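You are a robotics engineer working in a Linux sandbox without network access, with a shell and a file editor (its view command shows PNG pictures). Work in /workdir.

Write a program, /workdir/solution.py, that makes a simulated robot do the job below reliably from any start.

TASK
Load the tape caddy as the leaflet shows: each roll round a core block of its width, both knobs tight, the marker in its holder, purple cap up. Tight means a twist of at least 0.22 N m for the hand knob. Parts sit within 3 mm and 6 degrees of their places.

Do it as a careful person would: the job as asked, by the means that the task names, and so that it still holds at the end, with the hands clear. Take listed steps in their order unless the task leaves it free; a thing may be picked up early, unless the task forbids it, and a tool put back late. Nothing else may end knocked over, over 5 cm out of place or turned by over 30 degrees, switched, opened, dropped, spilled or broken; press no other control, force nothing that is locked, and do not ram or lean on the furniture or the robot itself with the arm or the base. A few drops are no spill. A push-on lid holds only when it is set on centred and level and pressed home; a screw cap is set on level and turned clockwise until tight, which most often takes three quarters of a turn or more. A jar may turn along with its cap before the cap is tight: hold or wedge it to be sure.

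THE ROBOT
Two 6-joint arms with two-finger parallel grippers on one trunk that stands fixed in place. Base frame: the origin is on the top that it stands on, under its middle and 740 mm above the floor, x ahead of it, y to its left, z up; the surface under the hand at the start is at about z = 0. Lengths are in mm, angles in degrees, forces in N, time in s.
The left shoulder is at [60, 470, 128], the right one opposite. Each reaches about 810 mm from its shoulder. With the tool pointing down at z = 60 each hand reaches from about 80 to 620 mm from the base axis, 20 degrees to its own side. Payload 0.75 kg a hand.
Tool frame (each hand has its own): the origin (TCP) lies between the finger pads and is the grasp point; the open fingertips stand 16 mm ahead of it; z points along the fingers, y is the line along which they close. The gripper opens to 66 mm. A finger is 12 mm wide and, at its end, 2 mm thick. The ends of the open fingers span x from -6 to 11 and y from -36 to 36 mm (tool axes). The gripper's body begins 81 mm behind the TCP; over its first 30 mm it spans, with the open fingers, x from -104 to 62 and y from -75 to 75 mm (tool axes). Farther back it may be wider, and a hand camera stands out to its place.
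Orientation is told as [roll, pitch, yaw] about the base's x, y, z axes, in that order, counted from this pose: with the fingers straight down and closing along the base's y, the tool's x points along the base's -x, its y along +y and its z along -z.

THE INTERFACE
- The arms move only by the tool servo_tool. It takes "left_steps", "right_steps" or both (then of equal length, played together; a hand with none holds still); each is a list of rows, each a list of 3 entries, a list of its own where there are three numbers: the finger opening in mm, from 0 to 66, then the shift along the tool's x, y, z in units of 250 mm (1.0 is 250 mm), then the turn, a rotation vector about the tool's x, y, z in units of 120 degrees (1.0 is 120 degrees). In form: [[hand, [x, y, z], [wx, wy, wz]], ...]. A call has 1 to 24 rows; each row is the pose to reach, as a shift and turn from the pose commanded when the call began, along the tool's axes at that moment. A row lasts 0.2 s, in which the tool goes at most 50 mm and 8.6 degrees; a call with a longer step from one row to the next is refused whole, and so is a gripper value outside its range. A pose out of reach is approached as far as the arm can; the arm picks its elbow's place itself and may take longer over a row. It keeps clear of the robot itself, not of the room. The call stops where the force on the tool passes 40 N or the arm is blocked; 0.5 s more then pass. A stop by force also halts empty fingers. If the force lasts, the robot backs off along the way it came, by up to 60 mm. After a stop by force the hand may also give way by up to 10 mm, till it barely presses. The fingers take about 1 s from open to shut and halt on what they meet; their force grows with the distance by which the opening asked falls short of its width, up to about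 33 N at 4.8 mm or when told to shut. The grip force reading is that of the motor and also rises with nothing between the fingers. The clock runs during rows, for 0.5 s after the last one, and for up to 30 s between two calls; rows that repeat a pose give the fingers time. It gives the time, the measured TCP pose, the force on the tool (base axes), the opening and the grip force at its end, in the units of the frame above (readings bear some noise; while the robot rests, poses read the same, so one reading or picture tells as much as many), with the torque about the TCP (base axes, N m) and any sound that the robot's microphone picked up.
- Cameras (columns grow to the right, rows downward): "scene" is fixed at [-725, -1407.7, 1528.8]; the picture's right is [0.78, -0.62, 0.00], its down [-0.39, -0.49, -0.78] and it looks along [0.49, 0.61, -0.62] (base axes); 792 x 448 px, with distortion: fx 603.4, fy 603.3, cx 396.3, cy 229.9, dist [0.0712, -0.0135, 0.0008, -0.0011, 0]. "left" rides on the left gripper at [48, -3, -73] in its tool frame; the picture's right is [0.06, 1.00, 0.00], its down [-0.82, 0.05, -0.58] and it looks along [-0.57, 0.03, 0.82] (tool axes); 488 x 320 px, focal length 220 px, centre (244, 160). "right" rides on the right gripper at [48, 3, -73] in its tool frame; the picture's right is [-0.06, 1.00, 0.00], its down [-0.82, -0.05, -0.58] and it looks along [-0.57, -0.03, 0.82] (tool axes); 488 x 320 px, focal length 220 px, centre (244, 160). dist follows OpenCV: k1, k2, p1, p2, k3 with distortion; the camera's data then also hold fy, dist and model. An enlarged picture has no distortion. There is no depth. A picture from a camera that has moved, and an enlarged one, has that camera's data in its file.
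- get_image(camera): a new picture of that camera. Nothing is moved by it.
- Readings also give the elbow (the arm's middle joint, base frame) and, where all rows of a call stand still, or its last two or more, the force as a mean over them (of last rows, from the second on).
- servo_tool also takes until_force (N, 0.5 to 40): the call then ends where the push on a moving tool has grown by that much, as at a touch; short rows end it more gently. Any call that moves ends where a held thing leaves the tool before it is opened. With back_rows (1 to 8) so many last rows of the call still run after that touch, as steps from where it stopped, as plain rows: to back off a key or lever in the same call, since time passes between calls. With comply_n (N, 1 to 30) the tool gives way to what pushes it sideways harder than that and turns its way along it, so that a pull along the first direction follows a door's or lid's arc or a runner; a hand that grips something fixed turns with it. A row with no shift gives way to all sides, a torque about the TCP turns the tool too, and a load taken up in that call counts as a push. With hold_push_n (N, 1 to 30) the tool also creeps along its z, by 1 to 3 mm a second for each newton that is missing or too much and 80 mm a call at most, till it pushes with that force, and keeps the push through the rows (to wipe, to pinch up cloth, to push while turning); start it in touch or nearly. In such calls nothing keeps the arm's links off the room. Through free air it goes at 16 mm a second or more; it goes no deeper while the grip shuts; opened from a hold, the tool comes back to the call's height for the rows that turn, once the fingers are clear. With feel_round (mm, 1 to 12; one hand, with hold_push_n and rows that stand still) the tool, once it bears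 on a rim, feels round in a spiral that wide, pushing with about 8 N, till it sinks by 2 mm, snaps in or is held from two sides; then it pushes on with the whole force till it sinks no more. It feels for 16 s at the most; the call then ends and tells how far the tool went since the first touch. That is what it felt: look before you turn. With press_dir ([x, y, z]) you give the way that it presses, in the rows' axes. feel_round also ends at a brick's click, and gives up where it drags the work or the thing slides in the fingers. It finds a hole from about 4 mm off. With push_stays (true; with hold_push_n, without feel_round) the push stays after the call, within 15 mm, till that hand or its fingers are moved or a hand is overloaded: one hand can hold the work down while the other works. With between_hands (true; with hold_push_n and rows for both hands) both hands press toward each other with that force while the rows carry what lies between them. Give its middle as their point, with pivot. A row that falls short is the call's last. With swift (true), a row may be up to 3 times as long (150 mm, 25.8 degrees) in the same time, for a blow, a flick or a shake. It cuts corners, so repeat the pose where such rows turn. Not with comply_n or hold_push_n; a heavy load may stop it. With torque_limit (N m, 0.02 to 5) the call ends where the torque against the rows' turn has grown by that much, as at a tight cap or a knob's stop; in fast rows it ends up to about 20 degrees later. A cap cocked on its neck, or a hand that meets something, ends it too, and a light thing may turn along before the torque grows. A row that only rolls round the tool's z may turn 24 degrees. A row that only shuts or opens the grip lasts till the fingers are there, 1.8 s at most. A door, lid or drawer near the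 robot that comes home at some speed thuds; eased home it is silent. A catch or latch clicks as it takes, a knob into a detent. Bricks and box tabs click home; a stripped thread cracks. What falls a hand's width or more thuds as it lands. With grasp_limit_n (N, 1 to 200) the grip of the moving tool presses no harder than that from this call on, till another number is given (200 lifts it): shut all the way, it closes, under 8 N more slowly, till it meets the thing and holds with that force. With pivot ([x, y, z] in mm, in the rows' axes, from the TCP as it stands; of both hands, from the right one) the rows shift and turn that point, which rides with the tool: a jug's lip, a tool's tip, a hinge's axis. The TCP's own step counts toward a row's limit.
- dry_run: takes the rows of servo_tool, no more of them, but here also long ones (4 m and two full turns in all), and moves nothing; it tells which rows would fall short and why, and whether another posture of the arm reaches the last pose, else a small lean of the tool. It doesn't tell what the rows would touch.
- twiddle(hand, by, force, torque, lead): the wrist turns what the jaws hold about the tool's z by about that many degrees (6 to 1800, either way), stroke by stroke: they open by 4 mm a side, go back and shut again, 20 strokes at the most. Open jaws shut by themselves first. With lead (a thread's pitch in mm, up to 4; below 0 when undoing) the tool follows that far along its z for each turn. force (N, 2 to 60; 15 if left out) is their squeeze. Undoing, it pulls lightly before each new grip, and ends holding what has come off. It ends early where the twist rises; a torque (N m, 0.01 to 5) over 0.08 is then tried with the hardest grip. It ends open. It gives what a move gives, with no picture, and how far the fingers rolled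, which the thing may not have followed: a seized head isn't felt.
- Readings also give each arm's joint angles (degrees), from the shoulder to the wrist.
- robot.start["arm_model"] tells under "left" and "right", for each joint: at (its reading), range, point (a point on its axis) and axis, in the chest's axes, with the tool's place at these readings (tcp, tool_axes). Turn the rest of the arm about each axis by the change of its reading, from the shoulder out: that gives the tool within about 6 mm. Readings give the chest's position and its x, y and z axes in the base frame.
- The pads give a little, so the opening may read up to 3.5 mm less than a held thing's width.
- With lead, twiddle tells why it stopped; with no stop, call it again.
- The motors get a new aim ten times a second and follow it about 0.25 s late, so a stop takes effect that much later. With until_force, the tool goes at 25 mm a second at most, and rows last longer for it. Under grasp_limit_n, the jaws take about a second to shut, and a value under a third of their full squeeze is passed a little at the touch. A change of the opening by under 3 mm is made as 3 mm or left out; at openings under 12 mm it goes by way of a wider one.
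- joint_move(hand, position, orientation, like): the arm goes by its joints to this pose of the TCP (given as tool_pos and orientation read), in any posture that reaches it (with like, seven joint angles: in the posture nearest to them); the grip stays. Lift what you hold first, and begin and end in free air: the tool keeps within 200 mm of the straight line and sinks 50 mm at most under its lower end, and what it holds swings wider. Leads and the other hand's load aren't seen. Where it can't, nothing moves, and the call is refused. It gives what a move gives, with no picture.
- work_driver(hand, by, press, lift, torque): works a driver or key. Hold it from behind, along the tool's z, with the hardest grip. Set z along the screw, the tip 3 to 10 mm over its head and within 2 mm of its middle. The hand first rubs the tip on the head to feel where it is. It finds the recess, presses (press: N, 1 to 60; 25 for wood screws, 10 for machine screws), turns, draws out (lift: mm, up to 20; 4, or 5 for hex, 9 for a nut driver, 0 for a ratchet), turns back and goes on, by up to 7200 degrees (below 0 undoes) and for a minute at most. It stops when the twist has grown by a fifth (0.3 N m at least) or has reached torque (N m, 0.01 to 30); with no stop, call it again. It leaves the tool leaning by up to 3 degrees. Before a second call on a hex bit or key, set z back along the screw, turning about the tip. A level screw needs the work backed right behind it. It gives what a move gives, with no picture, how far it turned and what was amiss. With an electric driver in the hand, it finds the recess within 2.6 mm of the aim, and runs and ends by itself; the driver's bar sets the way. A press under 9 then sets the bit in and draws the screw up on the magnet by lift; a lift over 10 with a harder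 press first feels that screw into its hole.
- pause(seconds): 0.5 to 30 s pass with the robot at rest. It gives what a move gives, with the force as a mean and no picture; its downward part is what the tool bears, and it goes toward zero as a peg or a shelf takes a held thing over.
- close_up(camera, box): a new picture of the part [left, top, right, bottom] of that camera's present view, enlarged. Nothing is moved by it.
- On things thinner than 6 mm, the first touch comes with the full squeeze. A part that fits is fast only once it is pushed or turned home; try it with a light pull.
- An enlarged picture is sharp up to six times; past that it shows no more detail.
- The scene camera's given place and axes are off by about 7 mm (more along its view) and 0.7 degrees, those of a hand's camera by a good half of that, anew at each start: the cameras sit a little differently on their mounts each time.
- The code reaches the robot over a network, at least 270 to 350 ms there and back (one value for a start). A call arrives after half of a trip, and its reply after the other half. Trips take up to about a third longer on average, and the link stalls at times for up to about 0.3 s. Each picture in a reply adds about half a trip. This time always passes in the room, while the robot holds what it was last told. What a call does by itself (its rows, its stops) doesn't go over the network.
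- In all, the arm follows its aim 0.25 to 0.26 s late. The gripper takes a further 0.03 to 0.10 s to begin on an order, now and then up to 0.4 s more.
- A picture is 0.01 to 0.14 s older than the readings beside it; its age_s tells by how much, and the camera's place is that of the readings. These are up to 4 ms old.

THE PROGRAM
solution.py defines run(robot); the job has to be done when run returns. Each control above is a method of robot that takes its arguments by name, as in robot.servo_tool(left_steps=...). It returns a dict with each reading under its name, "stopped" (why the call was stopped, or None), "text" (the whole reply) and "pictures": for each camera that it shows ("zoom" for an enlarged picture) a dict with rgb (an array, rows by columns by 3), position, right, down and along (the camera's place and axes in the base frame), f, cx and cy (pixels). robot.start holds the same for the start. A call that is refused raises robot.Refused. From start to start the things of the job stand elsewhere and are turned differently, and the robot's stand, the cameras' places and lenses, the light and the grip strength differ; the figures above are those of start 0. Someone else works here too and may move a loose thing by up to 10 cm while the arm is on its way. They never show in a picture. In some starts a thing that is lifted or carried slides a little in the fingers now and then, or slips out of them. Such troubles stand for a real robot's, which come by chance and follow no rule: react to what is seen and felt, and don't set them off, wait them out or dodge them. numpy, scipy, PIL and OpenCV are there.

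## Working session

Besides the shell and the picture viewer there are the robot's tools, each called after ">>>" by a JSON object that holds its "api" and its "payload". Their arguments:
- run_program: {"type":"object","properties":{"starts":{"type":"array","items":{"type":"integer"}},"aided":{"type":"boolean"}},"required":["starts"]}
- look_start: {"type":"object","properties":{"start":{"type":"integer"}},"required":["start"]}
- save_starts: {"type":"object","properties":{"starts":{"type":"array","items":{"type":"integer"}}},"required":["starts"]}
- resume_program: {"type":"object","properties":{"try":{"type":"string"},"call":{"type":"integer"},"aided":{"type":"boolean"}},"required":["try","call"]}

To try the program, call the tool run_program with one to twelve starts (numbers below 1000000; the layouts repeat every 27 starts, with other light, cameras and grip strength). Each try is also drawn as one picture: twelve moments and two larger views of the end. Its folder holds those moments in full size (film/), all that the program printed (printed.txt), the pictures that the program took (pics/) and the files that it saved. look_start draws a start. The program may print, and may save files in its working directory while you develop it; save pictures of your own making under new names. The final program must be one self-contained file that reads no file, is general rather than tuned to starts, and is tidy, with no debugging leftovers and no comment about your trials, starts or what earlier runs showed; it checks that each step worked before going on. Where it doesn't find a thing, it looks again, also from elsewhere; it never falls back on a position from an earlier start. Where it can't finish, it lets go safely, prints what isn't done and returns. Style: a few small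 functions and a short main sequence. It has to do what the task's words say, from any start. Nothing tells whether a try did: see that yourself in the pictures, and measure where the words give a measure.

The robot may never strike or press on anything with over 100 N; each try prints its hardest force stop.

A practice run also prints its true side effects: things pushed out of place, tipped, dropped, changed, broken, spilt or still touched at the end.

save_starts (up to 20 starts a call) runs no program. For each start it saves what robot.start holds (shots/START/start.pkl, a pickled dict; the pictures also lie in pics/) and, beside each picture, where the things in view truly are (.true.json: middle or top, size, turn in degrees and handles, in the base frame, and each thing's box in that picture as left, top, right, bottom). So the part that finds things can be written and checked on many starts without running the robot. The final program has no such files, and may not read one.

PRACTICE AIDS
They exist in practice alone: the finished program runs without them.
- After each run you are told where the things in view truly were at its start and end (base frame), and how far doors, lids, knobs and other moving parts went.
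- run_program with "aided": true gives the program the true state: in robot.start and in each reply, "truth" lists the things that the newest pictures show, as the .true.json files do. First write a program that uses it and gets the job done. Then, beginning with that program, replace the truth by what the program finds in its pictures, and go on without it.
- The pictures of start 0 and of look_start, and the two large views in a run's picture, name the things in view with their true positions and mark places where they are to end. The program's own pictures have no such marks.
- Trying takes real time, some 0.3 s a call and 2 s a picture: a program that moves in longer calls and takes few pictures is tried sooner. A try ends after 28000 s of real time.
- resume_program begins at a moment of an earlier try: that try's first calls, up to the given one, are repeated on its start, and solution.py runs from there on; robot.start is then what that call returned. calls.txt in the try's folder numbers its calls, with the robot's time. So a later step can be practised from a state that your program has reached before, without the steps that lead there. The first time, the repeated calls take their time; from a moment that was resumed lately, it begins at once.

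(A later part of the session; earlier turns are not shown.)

```bash
cd /workdir && sed -n 520,980p solution.py
```

```text
        self.link, self.name = link, name
        self.side = 1 if name == "left" else -1
        self.model = link.robot.start["arm_model"][name]
        self.chest = np.array(link.robot.start["chest position"])
        self.shoulder = self.chest + self.model["point"][1]
        self.errors = np.zeros(14)  # joint offsets, sag of shoulder and elbow, camera mount
        self.doubt = 6.0            # how far the fingers may be from where the camera expects them
        self.asked_gap = OPEN
        self.held, self.grip = None, None  # the part in the hand and its pose in the tool frame
        self.passing = False               # it is held only to be put down again
        self.tried = []                    # poses of the tool that are better not used again

    def read(self, key):
        return self.link.state[f"{self.name}_{key}"]

    def joints(self):
        return np.array(self.read("joint angles"))[JOINTS]

    def gap(self):
        return self.read("finger_gap")

    def read_tool(self):
        return pose(*self.read("tool_pos"), *self.read("orientation")[::-1]) @ DOWN

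    def chain(self, joints):
        """A point on each joint's axis, the axes and the tool's pose at these joint angles."""
        T, points, axes = pose(*self.chest), [], []
        for j, angle in zip(JOINTS, joints):
            point, axis = np.array(self.model["point"][j]), np.array(self.model["axis"][j])
            points.append(apply(T, point))
            axes.append(T[:3, :3] @ axis)
            T = T @ turn_about(point, axis, (angle - self.model["at"][j]) * DEG)
        tool = pose(*self.model["tcp"])
        tool[:3, :3] = np.array(self.model["tool_axes"]).T
        return np.array(points), np.array(axes), T @ tool

    def error_angles(self, points, axes):
        """How each joint's true angle depends on the offsets and the sag."""
        table = np.eye(6, 8)
        for k, j in enumerate((1, 2)):
            table[j, 6 + k] = np.cross(points[4] - points[j], [0, 0, -1]) @ axes[j] / 500
        return table

    def bend(self, joints):
        """The motion that takes a pose as read to the true one."""
        points, axes, _ = self.chain(joints)
        T = np.eye(4)
        for point, axis, angle in zip(points, axes, self.error_angles(points, axes) @ self.errors[BEND]):
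            T = T @ turn_about(point, axis, angle)
        return T

    def tool(self):
        return self.bend(self.joints()) @ self.read_tool()

    def bearing(self, T):
        """The direction from the shoulder to T, as a yaw."""
        return np.arctan2(*(T[:3, 3] - self.shoulder)[1::-1]) / DEG

    def to_wrist(self, T):
        return apply(T, [0, 0, -HAND_LENGTH]) - self.shoulder

    def drawn_in(self, T):
        """T, moved level toward the shoulder if it would stretch the arm."""
        line = self.to_wrist(T)
        excess = max(0, 1 - np.sqrt(max(0, (SPAN - 4) ** 2 - line[2] ** 2)) / np.hypot(*line[:2]))
        return nudged(T, np.r_[-excess * line[:2], 0, 0, 0, 0])

    def at_ease(self, T):
        """With the tool at T, is the wrist bent downward and the elbow off the wall?"""
        line = self.to_wrist(T)
        across = np.cross([0, 0, 1], line) / np.hypot(*line[:2])
        elbow = Rotation.from_rotvec(-across * np.arccos(min(np.linalg.norm(line) / SPAN, 1))).apply(line)
        elbow *= SPAN / 2 / np.linalg.norm(line)
        return np.cross(across, line - elbow) @ T[:3, 2] > 0.1 * SPAN and self.shoulder[1] + elbow[1] < ELBOW_LIMIT

    def look(self):
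        return View(self, self.link.call("get_image", camera=self.name)["pictures"][self.name])

    def rates(self, joints):
        """The tool's twist for a turn of each joint by one radian."""
        points, axes, tool = self.chain(joints)
        return np.vstack([np.cross(axes, tool[:3, 3] - points).T, axes.T])

    def rows(self, poses):
        """The rows that lead through these true poses."""
        joints, read, rows, turn = self.joints(), self.read_tool(), [], np.zeros(3)
        remainder, scale = inv(self.chain(joints)[2]) @ read, spread(1, 1, 0.3, 0.3)
        for T in poses:
            miss = twist_to(self.bend(joints) @ self.chain(joints)[2] @ remainder, self.drawn_in(T)) / scale
            rates = self.rates(joints) / scale[:, None]
            joints = joints + np.linalg.solve(rates.T @ rates + 200 * np.eye(6), rates.T @ miss) / DEG
            aim = self.drawn_in(inv(self.bend(joints)) @ T)
            shift, shortest = twist_to(np.eye(4), inv(read) @ aim).reshape(2, 3)
            turn = shortest if shortest @ turn > -1 else shortest * (1 - 2 * np.pi / np.linalg.norm(shortest))
            rows.append([self.asked_gap, (shift / 250).round(6).tolist(), (turn / DEG / 120).round(6).tolist()])
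        return {f"{self.name}_steps": rows}

    def command(self, control, **arguments):
        reply = self.link.call(control, **arguments)
        if self.held:
            self.held.pose = self.tool() @ self.grip
        return reply

    def follow(self, poses, **options):
        """Gives why the arm was stopped on its way through the poses, or None."""
        return self.command("servo_tool", **self.rows(poses), **options)["stopped"]

    def jaws(self, gap):
        self.asked_gap = float(np.clip(gap, 0, OPEN))
        self.follow([self.tool()] * 2)

    def roll(self, angle, rows, **options):
        """Turn the hand about its own axis, clockwise as it looks; True if the torque limit ended the turn."""
        steps = [[self.asked_gap, [0, 0, 0], [0, 0, angle * (k + 1) / rows / 120]] for k in range(rows)]
        return "torque" in (self.command("servo_tool", **{f"{self.name}_steps": steps}, **options)["stopped"] or "")

    def path(self, start, goal, step=40.0, turn=7.6):
        """Poses on the straight way to goal; the wrist turns the way round that its joint allows."""
        first, last = (wrapped(yaw_of(T @ DOWN) + 40 * self.side) for T in (start, goal))
        rest = twist_to(start, nudged(goal, np.r_[0, 0, 0, 0, 0, (first - last) * DEG]))
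        angle = np.hypot(last - first, np.linalg.norm(rest[3:]) / DEG)
        count = int(max(np.linalg.norm(rest[:3]) / step, angle / turn)) + 1
        return [nudged(nudged(start, t * rest), np.r_[0, 0, 0, 0, 0, t * (last - first) * DEG])
                for t in np.arange(1, count + 1) / count]

    def glide(self, poses):
        if stopped := self.follow(poses):
            raise Trouble(f"the {self.name} arm was stopped: {stopped}")

    def move(self, goal, step=40.0):
        while len(poses := self.path(self.tool(), goal, step)) > 23:
            self.glide(poses[:20])
            if np.linalg.norm(twist_to(self.tool(), self.drawn_in(poses[19])) / spread(60, 60, 20, 20)) > 1:
                raise Trouble(f"the {self.name} arm fell short")
        self.glide(poses + poses[-1:])

    def rise(self, height):
        self.move(raised(self.tool(), height), step=5)

    def lift(self, height):
        """Rise straight out of a tight place: each joint first takes up its friction, then all start together."""
        start, slack = self.tool(), self.rates(self.joints()) @ FRICTION
        self.glide([nudged(T, slack) for T in [start] + self.path(start, raised(start, height), 10)])

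    def feel(self, goal, within=1.5):
        """Go slowly down to goal, but not on past a second touch; gives how far above it the hand then is."""
        touches = 0
        for _ in range(4):
            start = self.tool()
            step = max(4.0, np.linalg.norm(twist_to(start, goal)[:3]) / 22)
            stopped = self.follow(self.path(start, goal, step), until_force=11 + 4 * touches)
            touches += bool(stopped) or self.read("ft_force")[2] > 7
            short = self.tool()[2, 3] - goal[2, 3]
            if touches == 2 or short < within + 3 * touches:
                break
        if self.read("ft_force")[2] > 7:
            self.rise(5)
        return short

    def settle(self, goal, within=0.7, tries=8):
        """Come to goal with every joint moving as it will on the way down, so that friction is taken up."""
        rates = self.rates(self.joints())
        sinking = np.linalg.lstsq(rates, [0, 0, -1, 0, 0, 0], rcond=None)[0] / DEG
        back = -rates @ (np.where(sinking < -0.02, -1, 1) * [0.6, 2.2, 1.8, 1.0, 1.3, 1.0] * DEG)
        back[2] = max(back[2], 18)
        for attempt in range(tries):
            error = twist_to(self.tool(), goal if attempt else raised(goal, 14))
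            if attempt > 1 and (np.abs(error) < spread(within, 2.5, 0.6, 0.5 * within + 0.1)).all():
                break
            aim = nudged(self.tool(), error * (1 if attempt < 3 else 0.7))
            way = self.path(self.tool(), nudged(aim, back * 0.7))
            self.glide(way + [nudged(aim, back * k) for k in (1, 1, 0.7, 0.4, 0.2, 0, 0)])

    def tries_near(self, goal):
        return sum(np.linalg.norm(twist_to(goal, T) / spread(15, 15, 12, 12)) < 1 for T in self.tried)

    def reaches(self, goal):
        if np.linalg.norm(self.to_wrist(goal)) > SPAN - 20:
            return False
        rows = self.rows(self.path(self.tool(), goal, 100, 20))
        return "fall short" not in self.link.call("dry_run", **rows)["text"]


# ---------------------------------------------------------------- calibration

CADDY_AREA = (270, 510, -120, 120)


def camera_rates(view, origin):
    """The camera's twist about origin for a change in each of its arm's errors."""
    points, axes, _ = view.arm.chain(view.joints)
    joints = np.vstack([np.cross(axes, origin - points).T, axes.T]) @ view.arm.error_angles(points, axes)
    tool = view.tool[:3, :3]
    mount = np.block([[tool, np.cross(tool.T, origin - view.camera[:3, 3]).T], [np.zeros((3, 3)), tool]])
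    return np.hstack([joints, mount])


def adjust(arms, views, parts, evidence):
    """One least-squares step for the arms' errors and the places of parts that stand level."""
    first = {arm: 14 * k for k, arm in enumerate(arms)}
    first.update({part: 14 * len(arms) + 3 * k for k, part in enumerate(parts)})
    stiffness = np.r_[np.tile(ERROR_SPREAD, len(arms)), np.tile([100, 100, 0.2], len(parts))] ** -2.0
    H = np.diag(stiffness)
    g = -stiffness * np.concatenate([arm.errors for arm in arms] + [np.zeros(3 * len(parts))])
    level = np.eye(6)[:, [0, 1, 5]]
    for view in views:
        for part in parts:
            h, pull = evidence(view, part)
            rates = np.hstack([-camera_rates(view, part.pose[:3, 3]), level])
            at = np.r_[first[view.arm] + np.arange(14), first[part] + np.arange(3)]
            H[np.ix_(at, at)] += rates.T @ h @ rates
            g[at] += rates.T @ pull
    step = np.linalg.solve(H, g)
    for arm in arms:
        arm.errors = arm.errors + step[first[arm]:][:14]
    for part in parts:
        part.pose = nudged(part.pose, level @ step[first[part]:][:3])
    for view in views:
        view.update()


def refine(arms, views, parts, reaches):
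    """Adjust the arms' errors and the parts' places to the edges in all views."""
    def evidence(view, part):
        return softened(view, part, *edge_evidence(view, part, parts, reach)[:2])

    for reach in reaches:
        adjust(arms, views, parts, evidence)


def caddy_as_seen(view):
    """The caddy's pose in the camera's frame, from this picture alone, or None."""
    tries = [Part(CADDY, T) for T in candidates([view], CADDY, CADDY_AREA, lambda grid: 0, 4)]
    matches = [fit(part, [view], [], spread(30, 20, 5, 8), (25, 18, 12, 8, 5, 3, 2, 1.5, 1)) for part in tries]
    return inv(view.camera) @ tries[np.argmax(matches)].pose if max(matches) > 0.7 else None


def calibrate(arms, views):
    """Find the caddy and the arms' errors together; None if too few views show it."""
    sights = {view: T for view in views if (T := caddy_as_seen(view)) is not None}
    if min(sum(view.arm is arm for view in sights) for arm in arms) < 3:
        return None
    seen = [view.camera @ T for view, T in sights.items()]
    caddy = Part(CADDY, pose(*np.median([T[:2, 3] for T in seen], axis=0), 0, np.median([yaw_of(T) for T in seen])))

    def evidence(view, part):
        miss, sigma = twist_to(part.pose, view.camera @ sights[view]), spread(1.5, 1.5, 0.7, 0.4)
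        h = np.diag(sigma ** -2.0) / (1 + ((miss / sigma) ** 2).sum() / 20)
        return h, h @ miss

    for _ in range(8):
        adjust(arms, list(sights), [caddy], evidence)
    for view in views:
        view.update()
    refine(arms, views, [caddy], (6, 4, 2.5, 1.5, 1, 1))
    for arm in arms:
        arm.doubt = 2.0
    return caddy


# ---------------------------------------------------------------- the scene

# Poses to look from: x, distance to the arm's own side, z, yaw toward the middle, pitch.
CADDY_LOOKS = np.array([(250, 90, 250, 0, 0), (330, 150, 240, 70, 0), (390, 100, 210, 90, 0),
                        (390, 70, 200, 125, 0), (380, 160, 220, 90, -20), (350, 50, 200, 45, 0),
                        (270, 10, 190, -10, 0), (240, 40, 210, 20, 15)])
TABLE_LOOKS = np.array([(200, 130, 250, -10, 0), (215, 275, 260, 0, 12), (320, 290, 280, 0, 0),
                        (430, 330, 230, 0, 0), (340, 310, 260, -85, 0), (310, 400, 260, 100, 0),
                        (330, 300, 260, 165, 0)])
ELSEWHERE = (15, 10, 12, 20, 0)
REST = (280, 350, 260, 45, 0)
TABLE = (60, 620, -580, 580)
LOOSE = [THICK] * 3 + [THIN] * 2 + list(ROLLS) + [YOKE, KNOB, KNOB, MARKER]
HAND = (((-15, -75, -111), (15, 75, -74)), ((25, -22, -111), (62, 22, -62)),
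        ((-104, -22, -135), (-60, 22, -95)), ((-35, -35, -230), (35, 35, -111)))
HAND_CORNERS = np.array([corner for box in HAND for corner in product(*zip(*box))])


def posture(arm, x, y, z, yaw, pitch):
    return pose(x, arm.side * y, z, -arm.side * yaw, pitch) @ DOWN


def hand_hulls(gap):
    boxes = [np.vstack([np.c_[-np.eye(3), low], np.c_[np.eye(3), np.negative(high)]]) for low, high in HAND]
    return finger_hulls(gap, 0) + boxes


def overlap(a, b):
    """Does the core of part b lie within part a?"""
    core, hull = apply(inv(a.pose) @ b.pose, face_points(b.shape) * [1, 1, 0.5]), a.shape.hulls[0]
    solid = np.linalg.norm(core[:, :2], axis=1) > 40 if a.shape in ROLLS else True
    return (solid & ((core @ hull[:, :3].T + hull[:, 3]).max(1) < -3)).any()


class Scene:
    """Both arms and all that they have seen."""

    def __init__(self, robot):
        link = Link(robot)
        self.arms = self.left, self.right = Arm(link, "left"), Arm(link, "right")
        self.caddy, self.parts, self.loaded = None, [], []

    def partner(self, arm):
        return self.left if arm is self.right else self.right

    def others(self, part):
        return [other for other in self.parts if other is not part]

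    def level(self, points):
        """The height of what a part would stand on."""
        height = np.zeros(points.shape[:-1])
        for part in self.parts:
            if part.shape in (TRAY, CADDY):
                over = (np.abs(apply(inv(part.pose), points)[..., :2]) < part.shape.outline[0]).all(-1)
                height[over] = TRAY_FLOOR if part.shape is TRAY else PLATE_TOP
        return height

    def lowest(self, points):
        """How far the lowest of the points is over the table, a tray's floor or the caddy's plate."""
        return (points[:, 2] - self.level(points)).min()

    def room(self, bodies, *ignored):
        """The least distance of convex bodies (pose, bounding planes) from the parts."""
        cloud = np.vstack([apply(part.pose, part.shape.cloud) for part in self.parts if part not in ignored])
        return min((apply(inv(T), cloud) @ hull[:, :3].T + hull[:, 3]).max(1).min() for T, hull in bodies)

    def clearance(self, arm, tools, gap, ignored=None):
        """The least distance of the hand, and of what it holds, from everything else at these poses."""
        bodies = list(product(tools, hand_hulls(gap)))
        if arm.held:
            bodies += product([tool @ arm.grip for tool in tools], arm.held.shape.hulls)
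        return self.room(bodies, arm.held, ignored)

    def travel(self, arm, goal):
        """Rise as far as needed, cross over and come down to goal."""
        start = arm.tool()
        for height in np.arange(min(start[2, 3], goal[2, 3], 320), 330, 8):
            ends = [raised(T, max(0, height - T[2, 3])) for T in (start, goal)]
            if not self.parts or self.clearance(arm, ends[:1] + arm.path(*ends, 20), arm.asked_gap) > 18:
                break
        for waypoint in (*ends, goal):
            if np.linalg.norm(twist_to(arm.tool(), waypoint) / spread(12, 10, 3, 3)) > 1:
                arm.move(waypoint)

    def rest(self, arm):
        """Take the arm back to its own side."""
        if arm.side * arm.tool()[1, 3] < REST[1] - 80:
            self.travel(arm, posture(arm, *REST))

    def tour(self, arm, looks):
        """A picture from each of these poses."""
        self.rest(self.partner(arm))
        arm.asked_gap = OPEN
        self.travel(arm, posture(arm, *looks[0]))
        views = [arm.look()]
        for look in looks[1:]:
            arm.move(posture(arm, *look))
            views.append(arm.look())
        return views

    def look_again(self, looks):
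        """New pictures by both arms, from other poses than at first."""
        return self.tour(self.right, looks + ELSEWHERE) + self.tour(self.left, looks + ELSEWHERE)

    def look_at(self, arm, T, turn):
        """A picture of the place T from above, with the hand turned by so much from the arm's bearing."""
        self.rest(self.partner(arm))
        distance = np.linalg.norm(T[:2, 3] - arm.shoulder[:2])
        lean = np.interp(distance, (200, 340, 500, 640), (35, 0, 0, -30))  # neither folds nor stretches the arm
        self.travel(arm, pose(*T[:2, 3], 0, arm.bearing(T), lean) @ pose(yaw=turn) @ pose(-60, 0, 220) @ DOWN)
        return arm.look()

    def find(self, shapes, views, area, others, guesses=()):
        """Those of the shapes that the views show, standing within area or near a guess, clear of the other parts."""
        tries = [Part(shape, T) for shape in dict.fromkeys(shapes)
                 for T in [*guesses, *candidates(views, shape, area, self.level, shapes.count(shape) + 3)]]
        ratings = {part: rating(part, views, others, tilt_of(part.pose) > 0.5) for part in tries}
        found, solid = [], [other for other in others if other.shape not in (TRAY, CADDY)]
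        for part in sorted(tries, key=ratings.get, reverse=True):
            wanted = sum(other.shape is part.shape for other in found) < shapes.count(part.shape)
            if wanted and ratings[part] > 0.45 and not any(overlap(part, b) or overlap(b, part) for b in solid + found):
                found.append(part)
        return found

    def missing(self):
        shapes = [part.shape for part in self.parts]
        return [shape for shape in dict.fromkeys(LOOSE) for _ in range(LOOSE.count(shape) - shapes.count(shape))]

    def survey(self):
        """Calibrate on the caddy, then find the trays and every loose part."""
        tours = {arm: self.tour(arm, np.vstack([CADDY_LOOKS, TABLE_LOOKS])) for arm in (self.right, self.left)}
        near = [view for tour in tours.values() for view in tour[:len(CADDY_LOOKS)]]
        self.caddy = calibrate(self.arms, near) or calibrate(self.arms, near + self.look_again(CADDY_LOOKS))
        if not self.caddy:
            raise Trouble("the caddy was not found")
        self.parts, views = [self.caddy], tours[self.right] + tours[self.left]
        for view in views:
            view.update()
        for arm, tour in tours.items():
            area = (230, 530, 300 * arm.side - 120, 300 * arm.side + 120)
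            self.parts.append(Part(TRAY, candidates(tour, TRAY, area, lambda grid: 0, 1)[0]))
            rating(self.parts[-1], tour, self.parts)
        self.parts += self.find(LOOSE, views, TABLE, self.parts)
        refine(self.arms, views, [part for part in self.parts if part.shape not in (TRAY, MARKER)], (3, 2, 1.5, 1))
        if self.missing():
            self.parts += self.find(self.missing(), self.look_again(TABLE_LOOKS), TABLE, self.parts)
        if self.missing():
            raise Trouble("not found: " + ", ".join(shape.name for shape in self.missing()))

    def locate(self, part, views, area):
        """Put the part where the views show it within area, standing or not; False if they don't."""
        others = self.others(part)
        for view in views:
            view.overlook(others)
        guesses = [part.pose @ pose(yaw=yaw) for yaw in range(0, part.shape.period or 1, 15)]
        guesses += tumbled_candidates(views, part.shape, area, others, 12)
        found = self.find([part.shape], views, area, others, guesses)
        if found:
            part.pose = knob_pose(views, found[0].pose, others) if part.shape is KNOB else found[0].pose
        return bool(found)

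    def search(self, arm, part):
        """Look for a part round its last place, then all over the table."""
        arm.asked_gap = OPEN
        views = [self.look_at(arm, part.pose, turn) for turn in (-120, -40, 40, 120)]
        if not (self.locate(part, views, np.repeat(part.pose[:2, 3], 2) + [-130, 130, -130, 130])
                or self.locate(part, self.look_again(np.vstack([CADDY_LOOKS[:3], TABLE_LOOKS])), TABLE)):
            raise Trouble(f"the {part.shape.name} was not found anywhere")

    def confirm(self, arm, part, needed):
        """Look at a standing part again and tell whether it is still there; if not, search for it."""
        probe, view = Part(part.shape, part.pose), arm.look()
        match = rating(probe, [view], self.others(part))
        if match > needed:
            part.pose = probe.pose
        else:
            self.search(arm, part)
        return match > needed

    def move_caddy(self, where):
        motion = pose(*where[:2, 3], 0, yaw_of(where)) @ inv(self.caddy.pose)
        for part in [self.caddy] + self.loaded:
            part.pose = motion @ part.pose

    def fit_caddy(self, views, prior, motions):
        """Fit the caddy together with its load; gives its pose as seen and how well that matches."""
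        probe = Part(assembly(self.caddy, self.loaded), self.caddy.pose)
        others = [part for part in self.others(self.caddy) if part not in self.loaded]
        match = best_fit(probe, views, others, prior, motions)
        return probe.pose, match

    def caddy_in(self, view):
        """The caddy's pose as this view shows it, or None if it isn't there."""
        for radius, needed in ((5, 0.5), (2.5, 0.62)):
            shifts = [pose(*shift) for shift in circle(radius)[::8]]
            seen, match = self.fit_caddy([view], spread(2, 1, 0.3, 1), shifts)
            if match < needed:
                return None
            self.move_caddy(seen)
        return seen
```

```bash
cd /workdir && sed -n 980,1437p solution.py
```

```text
    def search_caddy(self, arm):
        """Find the caddy anew with an empty hand."""
        views, fits = self.tour(arm, CADDY_LOOKS[[0, 1, 5, 6]] + ELSEWHERE), []
        for start in [self.caddy.pose, *candidates(views, CADDY, CADDY_AREA, lambda grid: 0, 3)]:
            self.move_caddy(start)
            fits.append(self.fit_caddy(views, spread(8, 0.1, 0.02, 5), [pose(*shift) for shift in circle(8)[::8]]))
        self.move_caddy(max(fits, key=lambda entry: entry[1])[0])


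# ---------------------------------------------------------------- handling

# How each kind of part is held: width between the fingers, depth of the fingertips, lean of the hand.
GRASPS = {THICK: (34, 20, 20), THIN: (34, 15, 20), YOKE: (32, 10, 15), KNOB: (32, 14, 0), MARKER: (19, 24, 15),
          **{shape: (shape.radius - 38, 17, 26 if shape is GREEN else 20) for shape in ROLLS}}
GRIP_PLAY = np.array([4, 3, 4, 1.5 * DEG, 5 * DEG, 3 * DEG])
RESTS = (pose(), pose(pitch=90), pose(roll=90), pose(pitch=180))  # each is a quarter turn from the one before
PER_REST = 3000  # what each further quarter turn counts against a hold
SPOTS = ((205, 0), (195, 50), (195, -50), (175, 0), (190, 100), (190, -100))


def spins(shape):
    """The turns about its axis that leave a shape as it is; those of a knob bring a notch to each finger."""
    return [pose(yaw=yaw) for yaw in np.arange(22.5 if shape is KNOB else 0, 360, shape.period or 15)]


def holds(shape, arm, passing):
    """Poses of the tool in a part's frame: those for loading it, or any at all. A roll is taken by its wall."""
    width, bite, lean = GRASPS[shape]
    along = {YOKE: -38, KNOB: 0}.get(shape, PAD_X)
    aside = -arm.side * (shape.radius - width / 2) if shape in ROLLS else 0
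    pads, leans = [pose(along, aside, shape.top - bite / 2)], [lean]
    if passing:
        leans = np.arange(-180, 180, 7.5) if shape is KNOB else np.arange(-60, 61, 7.5)
        if shape.either_way_up:
            pads.append(pose(along, shape.outline[:, 1].max() - bite / 2, shape.top / 2, roll=-90))
    return [spin @ pad @ pose(pitch=-lean) @ DOWN @ pose(z=bite / 2 - 16)
            for spin, pad, lean in product(spins(shape), pads, leans)]


def width_in(shape, hold):
    return shape.top if abs(hold[2, 1]) > 0.7 else GRASPS[shape][0]


def resting(shape, hold, margin):
    """The first of the RESTS that leaves the hand clear of the table: its number and the tool's pose for it."""
    for number, turn in enumerate(RESTS):
        lying = max((turn @ spin for spin in spins(shape)), key=lambda T: -(T @ hold)[2, 2])
        tool = raised(lying, -apply(lying, shape.cloud)[:, 2].min() if number else 0) @ hold
        if apply(tool, HAND_CORNERS)[:, 2].min() > margin:
            break
    return number, tool


def weighed(scene, arm, part, hold, passing):
    """What speaks against a hold, and the hold drawn back till the fingertips clear the table."""
    tool, gap = part.pose @ hold, width_in(part.shape, hold) + 20
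    if tool[2, 2] > -0.45 or np.linalg.norm(arm.to_wrist(tool @ pose(z=-40))) > SPAN - 20:
        return np.inf, hold
    tips = apply(tool, [(PAD_X + x, y, 16) for x, y in rectangle(6, gap / 2)])
    back = max(0, 1.5 - scene.lowest(tips)) / -tool[2, 2]
    hold, tool = hold @ pose(z=-back), tool @ pose(z=-back)
    way = (tool, tool @ pose(z=-85), raised(tool, 100 if passing else 190))
    if back > 7 or scene.lowest(apply(tool, HAND_CORNERS)) < 8 or not all(map(arm.at_ease, way)):
        return np.inf, hold
    room = min(scene.clearance(arm, [tool, tool @ pose(z=-30)], gap - shut, part) for shut in (0, 9, 18))
    number, put_down = resting(part.shape, hold, 10)
    tilts = tilt_of(tool @ DOWN) ** 2 + tilt_of(put_down @ DOWN) ** 2
    twist = abs(wrapped(yaw_of(tool @ DOWN) - arm.bearing(tool)))
    cost = PER_REST * number + 500 * arm.tries_near(tool) + tilts / 10 + twist + 10 * back - 25 * min(room, 8)
    return (cost if room > 1 and arm.tries_near(tool) < 2 else np.inf), hold


def best_hold(scene, arms, part, passing):
    """The arm and the hold that are best for the part as it lies, or None twice."""
    options = [(*weighed(scene, arm, part, hold, passing), arm)
               for arm in arms for hold in holds(part.shape, arm, passing)]
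    options = sorted((option for option in options if option[0] < np.inf), key=lambda option: option[0])
    margins = (8, 0) if passing else (8,)  # toward the shoulder, whose mount stands in the hand's way
    for margin, (_, hold, arm) in product(margins, options):
        scene.rest(scene.partner(arm))
        tool = part.pose @ hold
        nearer = pose(*-margin * pose(yaw=arm.bearing(tool))[:3, 0]) @ tool
        if arm.reaches(nearer) and arm.reaches(tool @ pose(z=-40)):
            return arm, hold
    return None, None


def turns_further(scene, part, number):
    """Could a part that lies in the rest of this number be taken so as to put it down in a better one?"""
    return any(weighed(scene, arm, part, hold, True)[0] < PER_REST * (number - 0.5)
               for arm in scene.arms for hold in holds(part.shape, arm, True))


def gripping(arm):
    """Does the opening agree with the held part's width?"""
    return abs(arm.gap() - width_in(arm.held.shape, inv(arm.grip))) < 6


def fit_for_loading(shape, grip):
    """Is the part still deep enough in the fingers, and a knob in line with the wrist that is to turn it?"""
    depth = shape.top - apply(inv(grip), [PAD_X, 0, 16])[2]
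    return depth > 0.4 * GRASPS[shape][1] and (shape is not KNOB or tilt_of(grip @ DOWN) < 7)


def regard(scene, arm):
    """Measure how the part lies in the hand; gives the picture."""
    view, part = arm.look(), arm.held
    slips = [pose(*(way * axis)) for way in (-3, 3) for axis in np.eye(3)] + [pose(pitch=-7), pose(pitch=7)]
    motions = [view.tool @ slip @ inv(view.tool) for slip in slips] + [pose(z=-slide) for slide in range(7, 24, 4)]
    for _ in range(4):
        match = best_fit(part, [view], scene.others(part), GRIP_PLAY, motions, axes=view.tool[:3, :3])
        if match > 0.78:
            break
    if match < 0.62 or not gripping(arm):
        raise Trouble(f"the {part.shape.name} does not lie in the hand as it should")
    arm.grip = inv(view.tool) @ part.pose
    if not (arm.passing or fit_for_loading(part.shape, arm.grip)):
        arm.passing = True
        raise Trouble(f"the {part.shape.name} has slid in the fingers")
    return view


def approach(scene, arms, part, passing):
    """Bring an open hand over the part, watching that it stays put; gives the arm and its hold, or None twice."""
    for needed in (0.55, 0.45, 0.4, 0.4):
        arm, hold = best_hold(scene, arms, part, passing)
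        if arm is None and part.shape.either_way_up and tilt_of(part.pose) > 60:
            part.pose = part.pose @ pose(z=part.shape.top, roll=180)  # let its other face count as its top
            arm, hold = best_hold(scene, arms, part, passing)
        if arm is None:
            return None, None
        arm.asked_gap = OPEN
        scene.travel(arm, part.pose @ hold @ pose(z=-85))
        if scene.confirm(arm, part, needed):
            width = width_in(part.shape, hold)
            roomy = scene.clearance(arm, [part.pose @ hold], width + 20, part) > 5
            arm.asked_gap = min(width + (20 if roomy else 12), OPEN)
            arm.move(part.pose @ hold @ pose(z=-36), step=20)
            if scene.confirm(arm, part, needed):
                return arm, hold
    raise Trouble(f"the {part.shape.name} could not be made out")


def pick(scene, arms, part, passing):
    """Take the part up with one of the arms; False if none has a hold on it."""
    arm, hold = approach(scene, arms, part, passing)
    if arm is None:
        return False
    tool = part.pose @ hold
    if arm.feel(tool @ pose(z=-9), within=4) > 9 or arm.feel(tool) > 6:
        arm.tried.append(tool)
        raise Trouble(f"the fingers did not get down to the {part.shape.name}")
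    arm.jaws(0)
    arm.held, arm.grip, arm.passing = part, inv(arm.tool()) @ part.pose, passing
    if not gripping(arm):
        raise Trouble(f"the fingers missed the {part.shape.name}")
    arm.lift(95 if part.shape is MARKER else 35)
    regard(scene, arm)
    return True


def tool_for(arm, place, heading):
    """The tool's pose that brings the held part to place, with the hand turned about to heading."""
    turn, period = wrapped(heading - yaw_of(place @ inv(arm.grip) @ DOWN)), arm.held.shape.period
    return place @ pose(yaw=turn - wrapped(turn, period) if period else turn) @ inv(arm.grip)


def release(arm, by):
    arm.held = None
    arm.jaws(arm.gap() + by)
    arm.lift(25)


def set_down(scene, arm):
    """Put the held part, as upright as the hold allows, on a free spot of the table that both arms reach."""
    part = arm.held
    scene.rest(scene.partner(arm))
    number, tool = resting(part.shape, inv(arm.grip), 0)
    headings = np.array([0, 50, -50, 100, -100, 150]) - 90 * arm.side - yaw_of(tool @ DOWN)
    goals = filter(arm.at_ease, (pose(x, y, 0, heading) @ tool for heading in headings for x, y in SPOTS))
    leeway = 12
    for goal in sorted(goals, key=lambda goal: 5 * arm.tries_near(goal) - min(scene.clearance(arm, [goal], OPEN), 25)):
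        if not arm.reaches(goal) or number and not turns_further(scene, Part(part.shape, goal @ arm.grip), number):
            continue
        scene.travel(arm, raised(goal, 60))
        arm.move(raised(goal, 25), step=15)
        short = arm.feel(raised(goal, -3), within=4.5)
        if short < leeway:
            part.pose = nudged(goal, twist_to(goal, arm.tool()) * [1, 1, 0, 0, 0, 1]) @ arm.grip
            arm.tried += [goal] if number else []
            release(arm, 16)
            return
        leeway = min(short + 4, 32)  # as early a touch on the next spot means that the part hangs low
    raise Trouble(f"there is no free spot for the {part.shape.name}")


def way_out(scene, arm, part):
    """Where fingertips on the top of a hemmed-in block or yoke begin and end, to slide it into the most room."""
    def room_along(shift):
        return sum(scene.room([(part.pose @ pose(*k * shift), part.shape.hulls[0])], part) for k in (0.2, 0.5, 1))

    shift = max(circle(30)[::32 if part.shape is THICK else 2], key=room_along)  # a thick block would tip sideways
    spot = part.pose @ pose(np.copysign(20, -shift[0]), 0, part.shape.top)
    if part.shape in (THICK, THIN, YOKE) and tilt_of(spot) < 10 and room_along(shift) > 15:
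        for turn in (0, 45, -45, 90):
            way = [pose(*T[:3, 3], arm.bearing(spot) + turn) @ DOWN @ pose(z=-16) for T in (spot, spot @ pose(*shift))]
            if scene.clearance(arm, way, 0, part) > 3 and all(map(arm.reaches, way)):
                return way
    raise Trouble(f"no hold was found on the {part.shape.name}")


def draw_free(scene, part):
    """Slide a part that leaves the fingers no room away from what hems it in, and see where it has got to."""
    arm = scene.left if part.pose[1, 3] > 0 else scene.right
    scene.rest(scene.partner(arm))
    begin, end = way_out(scene, arm, part)
    arm.jaws(0)
    scene.travel(arm, raised(begin, 50))
    arm.settle(raised(begin, 10), within=2)
    if arm.feel(raised(begin, -3), within=4.5) < 8:
        arm.follow([arm.tool()] * 6 + arm.path(arm.tool(), end, 2.2), hold_push_n=5)
    arm.lift(25)
    scene.search(arm, part)


def fetch(scene, arm, part):
    """Get the part into this arm's hand, by way of the table if the arm can't take it as it lies."""
    for _ in range(5):
        for hand in scene.arms:
            if hand.held and hand.passing:
                set_down(scene, hand)
        if arm.held or pick(scene, [arm], part, False):
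            return
        if not pick(scene, scene.arms, part, True):
            draw_free(scene, part)
    raise Trouble(f"the {part.shape.name} could not be taken up")


def line_up(scene, arm, spot, heading, entry):
    """Bring the held part to rest at the height entry over its spot; gives the tool's pose with the part on it."""
    part = arm.held
    hover = raised(spot, entry + 22 if part.shape is MARKER else max(entry + 22, STUD_TOP + 20 - spot[2, 3]))
    aside = pose(70 if part.shape in ROLLS else -60 if part.shape in (THICK, THIN) else -35)  # to see past the part
    scene.rest(scene.partner(arm))
    scene.travel(arm, tool_for(arm, scene.caddy.pose @ aside @ hover, heading))
    caddy = scene.caddy_in(regard(scene, arm))
    if caddy is None:
        scene.search_caddy(scene.partner(arm))
        raise Trouble("the caddy was not where it had been")
    arm.move(tool_for(arm, caddy @ hover, heading), step=25)
    for _ in range(3):
        arm.settle(tool_for(arm, caddy @ raised(spot, entry), heading))
        regard(scene, arm)
        if np.linalg.norm(twist_to(part.pose, caddy @ raised(spot, entry))[:2]) < 1.3:
            break
    return tool_for(arm, caddy @ spot, heading)


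def sits_at(part, place):
    T, period = inv(place) @ part.pose, part.shape.period
    turn = wrapped(yaw_of(T), period) if period else 0
    return np.hypot(*T[:2, 3]) < 3 and abs(T[2, 3]) < 6 and tilt_of(T) < 4 and abs(turn) < 5


def seated(scene, arm, part, spot):
    """Look at a part that has been let go, if need be from several sides, and tell whether it sits on its spot."""
    views = [arm.look()]
    for turn in (0, 50, None):
        caddy = scene.caddy_in(views[-1])
        place = (scene.caddy.pose if caddy is None else caddy) @ spot
        part.pose = place
        match = fit(part, views, scene.parts, spread(2, 5, 2, 5))
        miss = twist_to(place, part.pose)
        if match > 0.6 and sits_at(part, place):
            play = [1, 1, 0, 0, 0, 0] if part.shape in ROLLS else [0, 0, 0, 0, 0, 1]
            part.pose = nudged(scene.caddy.pose @ spot, miss * play)
            return True
        if turn is not None:
            views.append(scene.look_at(arm, place, turn))
    return False


def insert(scene, arm, part, spot, aim):
    """Lower a part onto its rod or studs, round its block or into its holder."""
    if sits_at(part, scene.caddy.pose @ spot) and seated(scene, arm, part, spot):
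        return
    fetch(scene, arm, part)
    if part.shape is MARKER:
        heading, mouth = arm.bearing(scene.caddy.pose @ spot), HOLDER_TOP
    else:
        heading = yaw_of(scene.caddy.pose) - 90 * arm.side
        mouth = spot[2, 3] + part.shape.top if part.shape in ROLLS else STUD_TOP
    goal = line_up(scene, arm, aim @ spot, heading, mouth + 7 - spot[2, 3])
    palm_room = goal[2, 3] + 81 / -goal[2, 2] - STUD_TOP
    early = max(-3, 4 - palm_room) if part.shape in (THICK, THIN) else -3
    if arm.feel(raised(goal, early), within=4.5) > 8.5:
        raise Trouble(f"the {part.shape.name} did not go down")
    release(arm, 7)
    arm.move(raised(arm.tool(), max(STUD_TOP + 40 - arm.tool()[2, 3], 20)), step=25)
    if not seated(scene, arm, part, spot):
        raise Trouble(f"the {part.shape.name} does not sit in its place")


# ---------------------------------------------------------------- the knobs

TWIST = 0.3       # N m
KNOB_HOLD = 24.5  # height of the hand over the knob's foot


def holds_fast(arm):
    """Try the held part with a light pull."""
    height = arm.tool()[2, 3]
    for step in range(1, 10):
        arm.rise(4)
        if arm.read("ft_force")[2] < -9:
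            arm.rise(-4 * step)
            return True
        if arm.tool()[2, 3] > height + 8:
            break
    return False


def on_stud(scene, arm, spot, heading):
    """The held knob's spot on the end of its stud, leaning a little where that spares the arm a full stretch."""
    upright = pose(*(scene.caddy.pose @ spot)[:2, 3], STUD_TOP, heading + 22.5)
    spare = SPAN - np.linalg.norm(arm.to_wrist(tool_for(arm, upright, heading)))
    lean = np.interp(spare, (14, 22), (2.5, 0)) * DEG
    return inv(scene.caddy.pose) @ turn_about(upright[:3, 3], pose(yaw=arm.bearing(upright))[:3, 1], -lean) @ upright


def start_thread(scene, arm, spot):
    """Set the held knob on its stud and give it a first turn under a light push."""
    heading = arm.bearing(scene.caddy.pose @ spot) + 145
    spot = on_stud(scene, arm, spot, heading)
    arm.move(raised(line_up(scene, arm, spot, heading, 6), -6), step=3)
    for _ in range(5):
        if arm.read("ft_force")[2] < 7:
            arm.rise(-4)
    for _ in range(3):
        arm.roll(101, 10, torque_limit=TWIST)
    if not holds_fast(arm):
        arm.roll(-((heading + 22 - yaw_of(arm.tool() @ DOWN)) % 360), 16)
        raise Trouble("the knob's thread did not take")


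def regrip(arm, knob):
    """Let go of the knob, wind the wrist back by whole lobes, look at the knob and take it again."""
    arm.held = None
    arm.jaws(58)
    back = 45 * round((135 - wrapped(yaw_of(arm.tool() @ DOWN) - arm.bearing(knob.pose))) / 45)
    arm.rise(20)
    arm.roll(-back, abs(back) // 22 + 1)
    arm.rise(-20)
    heading, view = yaw_of(arm.tool() @ DOWN), arm.look()
    knob.pose = pose(*knob.pose[:3, 3], heading + 22.5)
    turns = [knob.pose @ pose(yaw=yaw) @ inv(knob.pose) for yaw in (-15, 15)]
    match = best_fit(knob, [view], [], spread(1.5, 3, 0.1, 8), turns)
    if match < 0.6:
        raise Trouble("the knob is not on its stud")
    heading += wrapped(yaw_of(knob.pose) + 22.5 - heading, 45)
    hold = raised(pose(*knob.pose[:3, 3], heading), KNOB_HOLD) @ DOWN
    if (np.abs(twist_to(arm.tool(), hold)) > spread(2.5, 3.5, 3, 10)).any():
        arm.settle(hold, within=1.3)
    arm.jaws(0)


def fasten(scene, arm, knob, spot, aim):
    """Screw a knob down until it stands on the yoke and twice withstands the twist."""
    if arm.held or np.linalg.norm((inv(scene.caddy.pose @ spot) @ knob.pose)[:3, 3] / [5, 5, 12]) > 1:
        fetch(scene, arm, knob)
        start_thread(scene, arm, aim @ spot)
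    else:
        over = pose(*knob.pose[:3, 3], arm.bearing(knob.pose) + 135) @ DOWN
        arm.asked_gap = OPEN
        scene.travel(arm, raised(over, 60))
        arm.settle(raised(over, KNOB_HOLD), within=2)
    for _ in range(14):
        regrip(arm, knob)
        tight = arm.roll(225, 24, torque_limit=TWIST) and arm.roll(24, 12, torque_limit=TWIST)
        if tight and knob.pose[2, 3] < YOKE_TOP + 3.5:
            release(arm, 24)
            drag = twist_to(scene.caddy.pose @ spot, knob.pose) * [1, 1, 0, 0, 0, 0]
            scene.move_caddy(nudged(scene.caddy.pose, 0.7 * drag))
            knob.pose = pose(*(scene.caddy.pose @ spot)[:3, 3], yaw_of(arm.tool() @ DOWN) + 22.5)
            return
    raise Trouble("the knob did not get tight")


# ---------------------------------------------------------------- the job

LEFT_ROD, RIGHT_ROD = (ROD_X, ROD_Y), (ROD_X, -ROD_Y)
# The leaflet's steps: the part, its place on the caddy and its height over the plate.
LEAFLET = ((THICK, LEFT_ROD, 0), (THIN, RIGHT_ROD, 0), (BLUE, LEFT_ROD, 0), (GREEN, RIGHT_ROD, 0),
           (THICK, LEFT_ROD, 50), (THICK, RIGHT_ROD, 25), (RED, LEFT_ROD, 50), (ORANGE, RIGHT_ROD, 25),
           (THIN, RIGHT_ROD, 75), (YELLOW, RIGHT_ROD, 75), (YOKE, (ROD_X, 0), SHOULDER_TOP - PLATE_TOP),
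           (KNOB, LEFT_ROD, YOKE_TOP - PLATE_TOP), (KNOB, RIGHT_ROD, YOKE_TOP - PLATE_TOP), (MARKER, (HOLDER_X, 0), 0))
# Where the aim is put at each attempt, from the measured place.
AIMS = ((0, 0), (0, 0), (0, 0), (1.3, 0), (-1.3, 0), (0, 0), (0, 1.3), (0, -1.3), (0, 0))


def recover(scene, part):
    """Get the hand clear after a mishap, and find the part again unless it is still well held."""
    arm = min(scene.arms, key=lambda arm: (not arm.held, np.linalg.norm(twist_to(arm.tool(), part.pose)[:3])))
    if arm.held and gripping(arm):
        arm.lift(25)
        try:
            regard(scene, arm)
            return
        except Trouble:
            set_down(scene, arm)
    else:
        release(arm, 12)
    scene.search(arm, part)


def load(scene, shape, point, height):
    """Carry out one step of the leaflet, trying again where something goes wrong."""
    arm = scene.left if point[1] > 0 else scene.right
    loose = [part for part in scene.parts if part.shape is shape and part not in scene.loaded]
    part = min(loose, key=lambda part: arm.side * part.pose[0, 3])
    scene.left.tried, scene.right.tried = [], []
    for attempt, aim in enumerate(AIMS):
        try:
            if attempt:
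                recover(scene, part)
            (fasten if shape is KNOB else insert)(scene, arm, part, pose(*point, PLATE_TOP + height, 90), pose(*aim))
            scene.loaded.append(part)
            return
        except Trouble as trouble:
            print(f"Trying again: {trouble}")
    raise Trouble(f"the {shape.name} could not be put in its place")


def withdraw(scene):
    """Put down what is still held and take both hands clear."""
    for arm in sorted(scene.arms, key=lambda arm: not arm.held):
        try:
            if arm.held:
                set_down(scene, arm)
            elif arm.gap() < OPEN - 20:
                release(arm, 12)
            scene.rest(arm)
        except Trouble as trouble:
            print(f"The {arm.name} hand is not clear: {trouble}")


def run(robot):
    scene = Scene(robot)
    try:
        scene.survey()
        for step in LEAFLET:
            load(scene, *step)
        print("The caddy is loaded.")
    except Trouble as trouble:
        left = ", ".join(shape.name for shape, _, _ in LEAFLET[len(scene.loaded):])
        print(f"Not finished: {trouble}. Not in place: {left}.")
    withdraw(scene)
```

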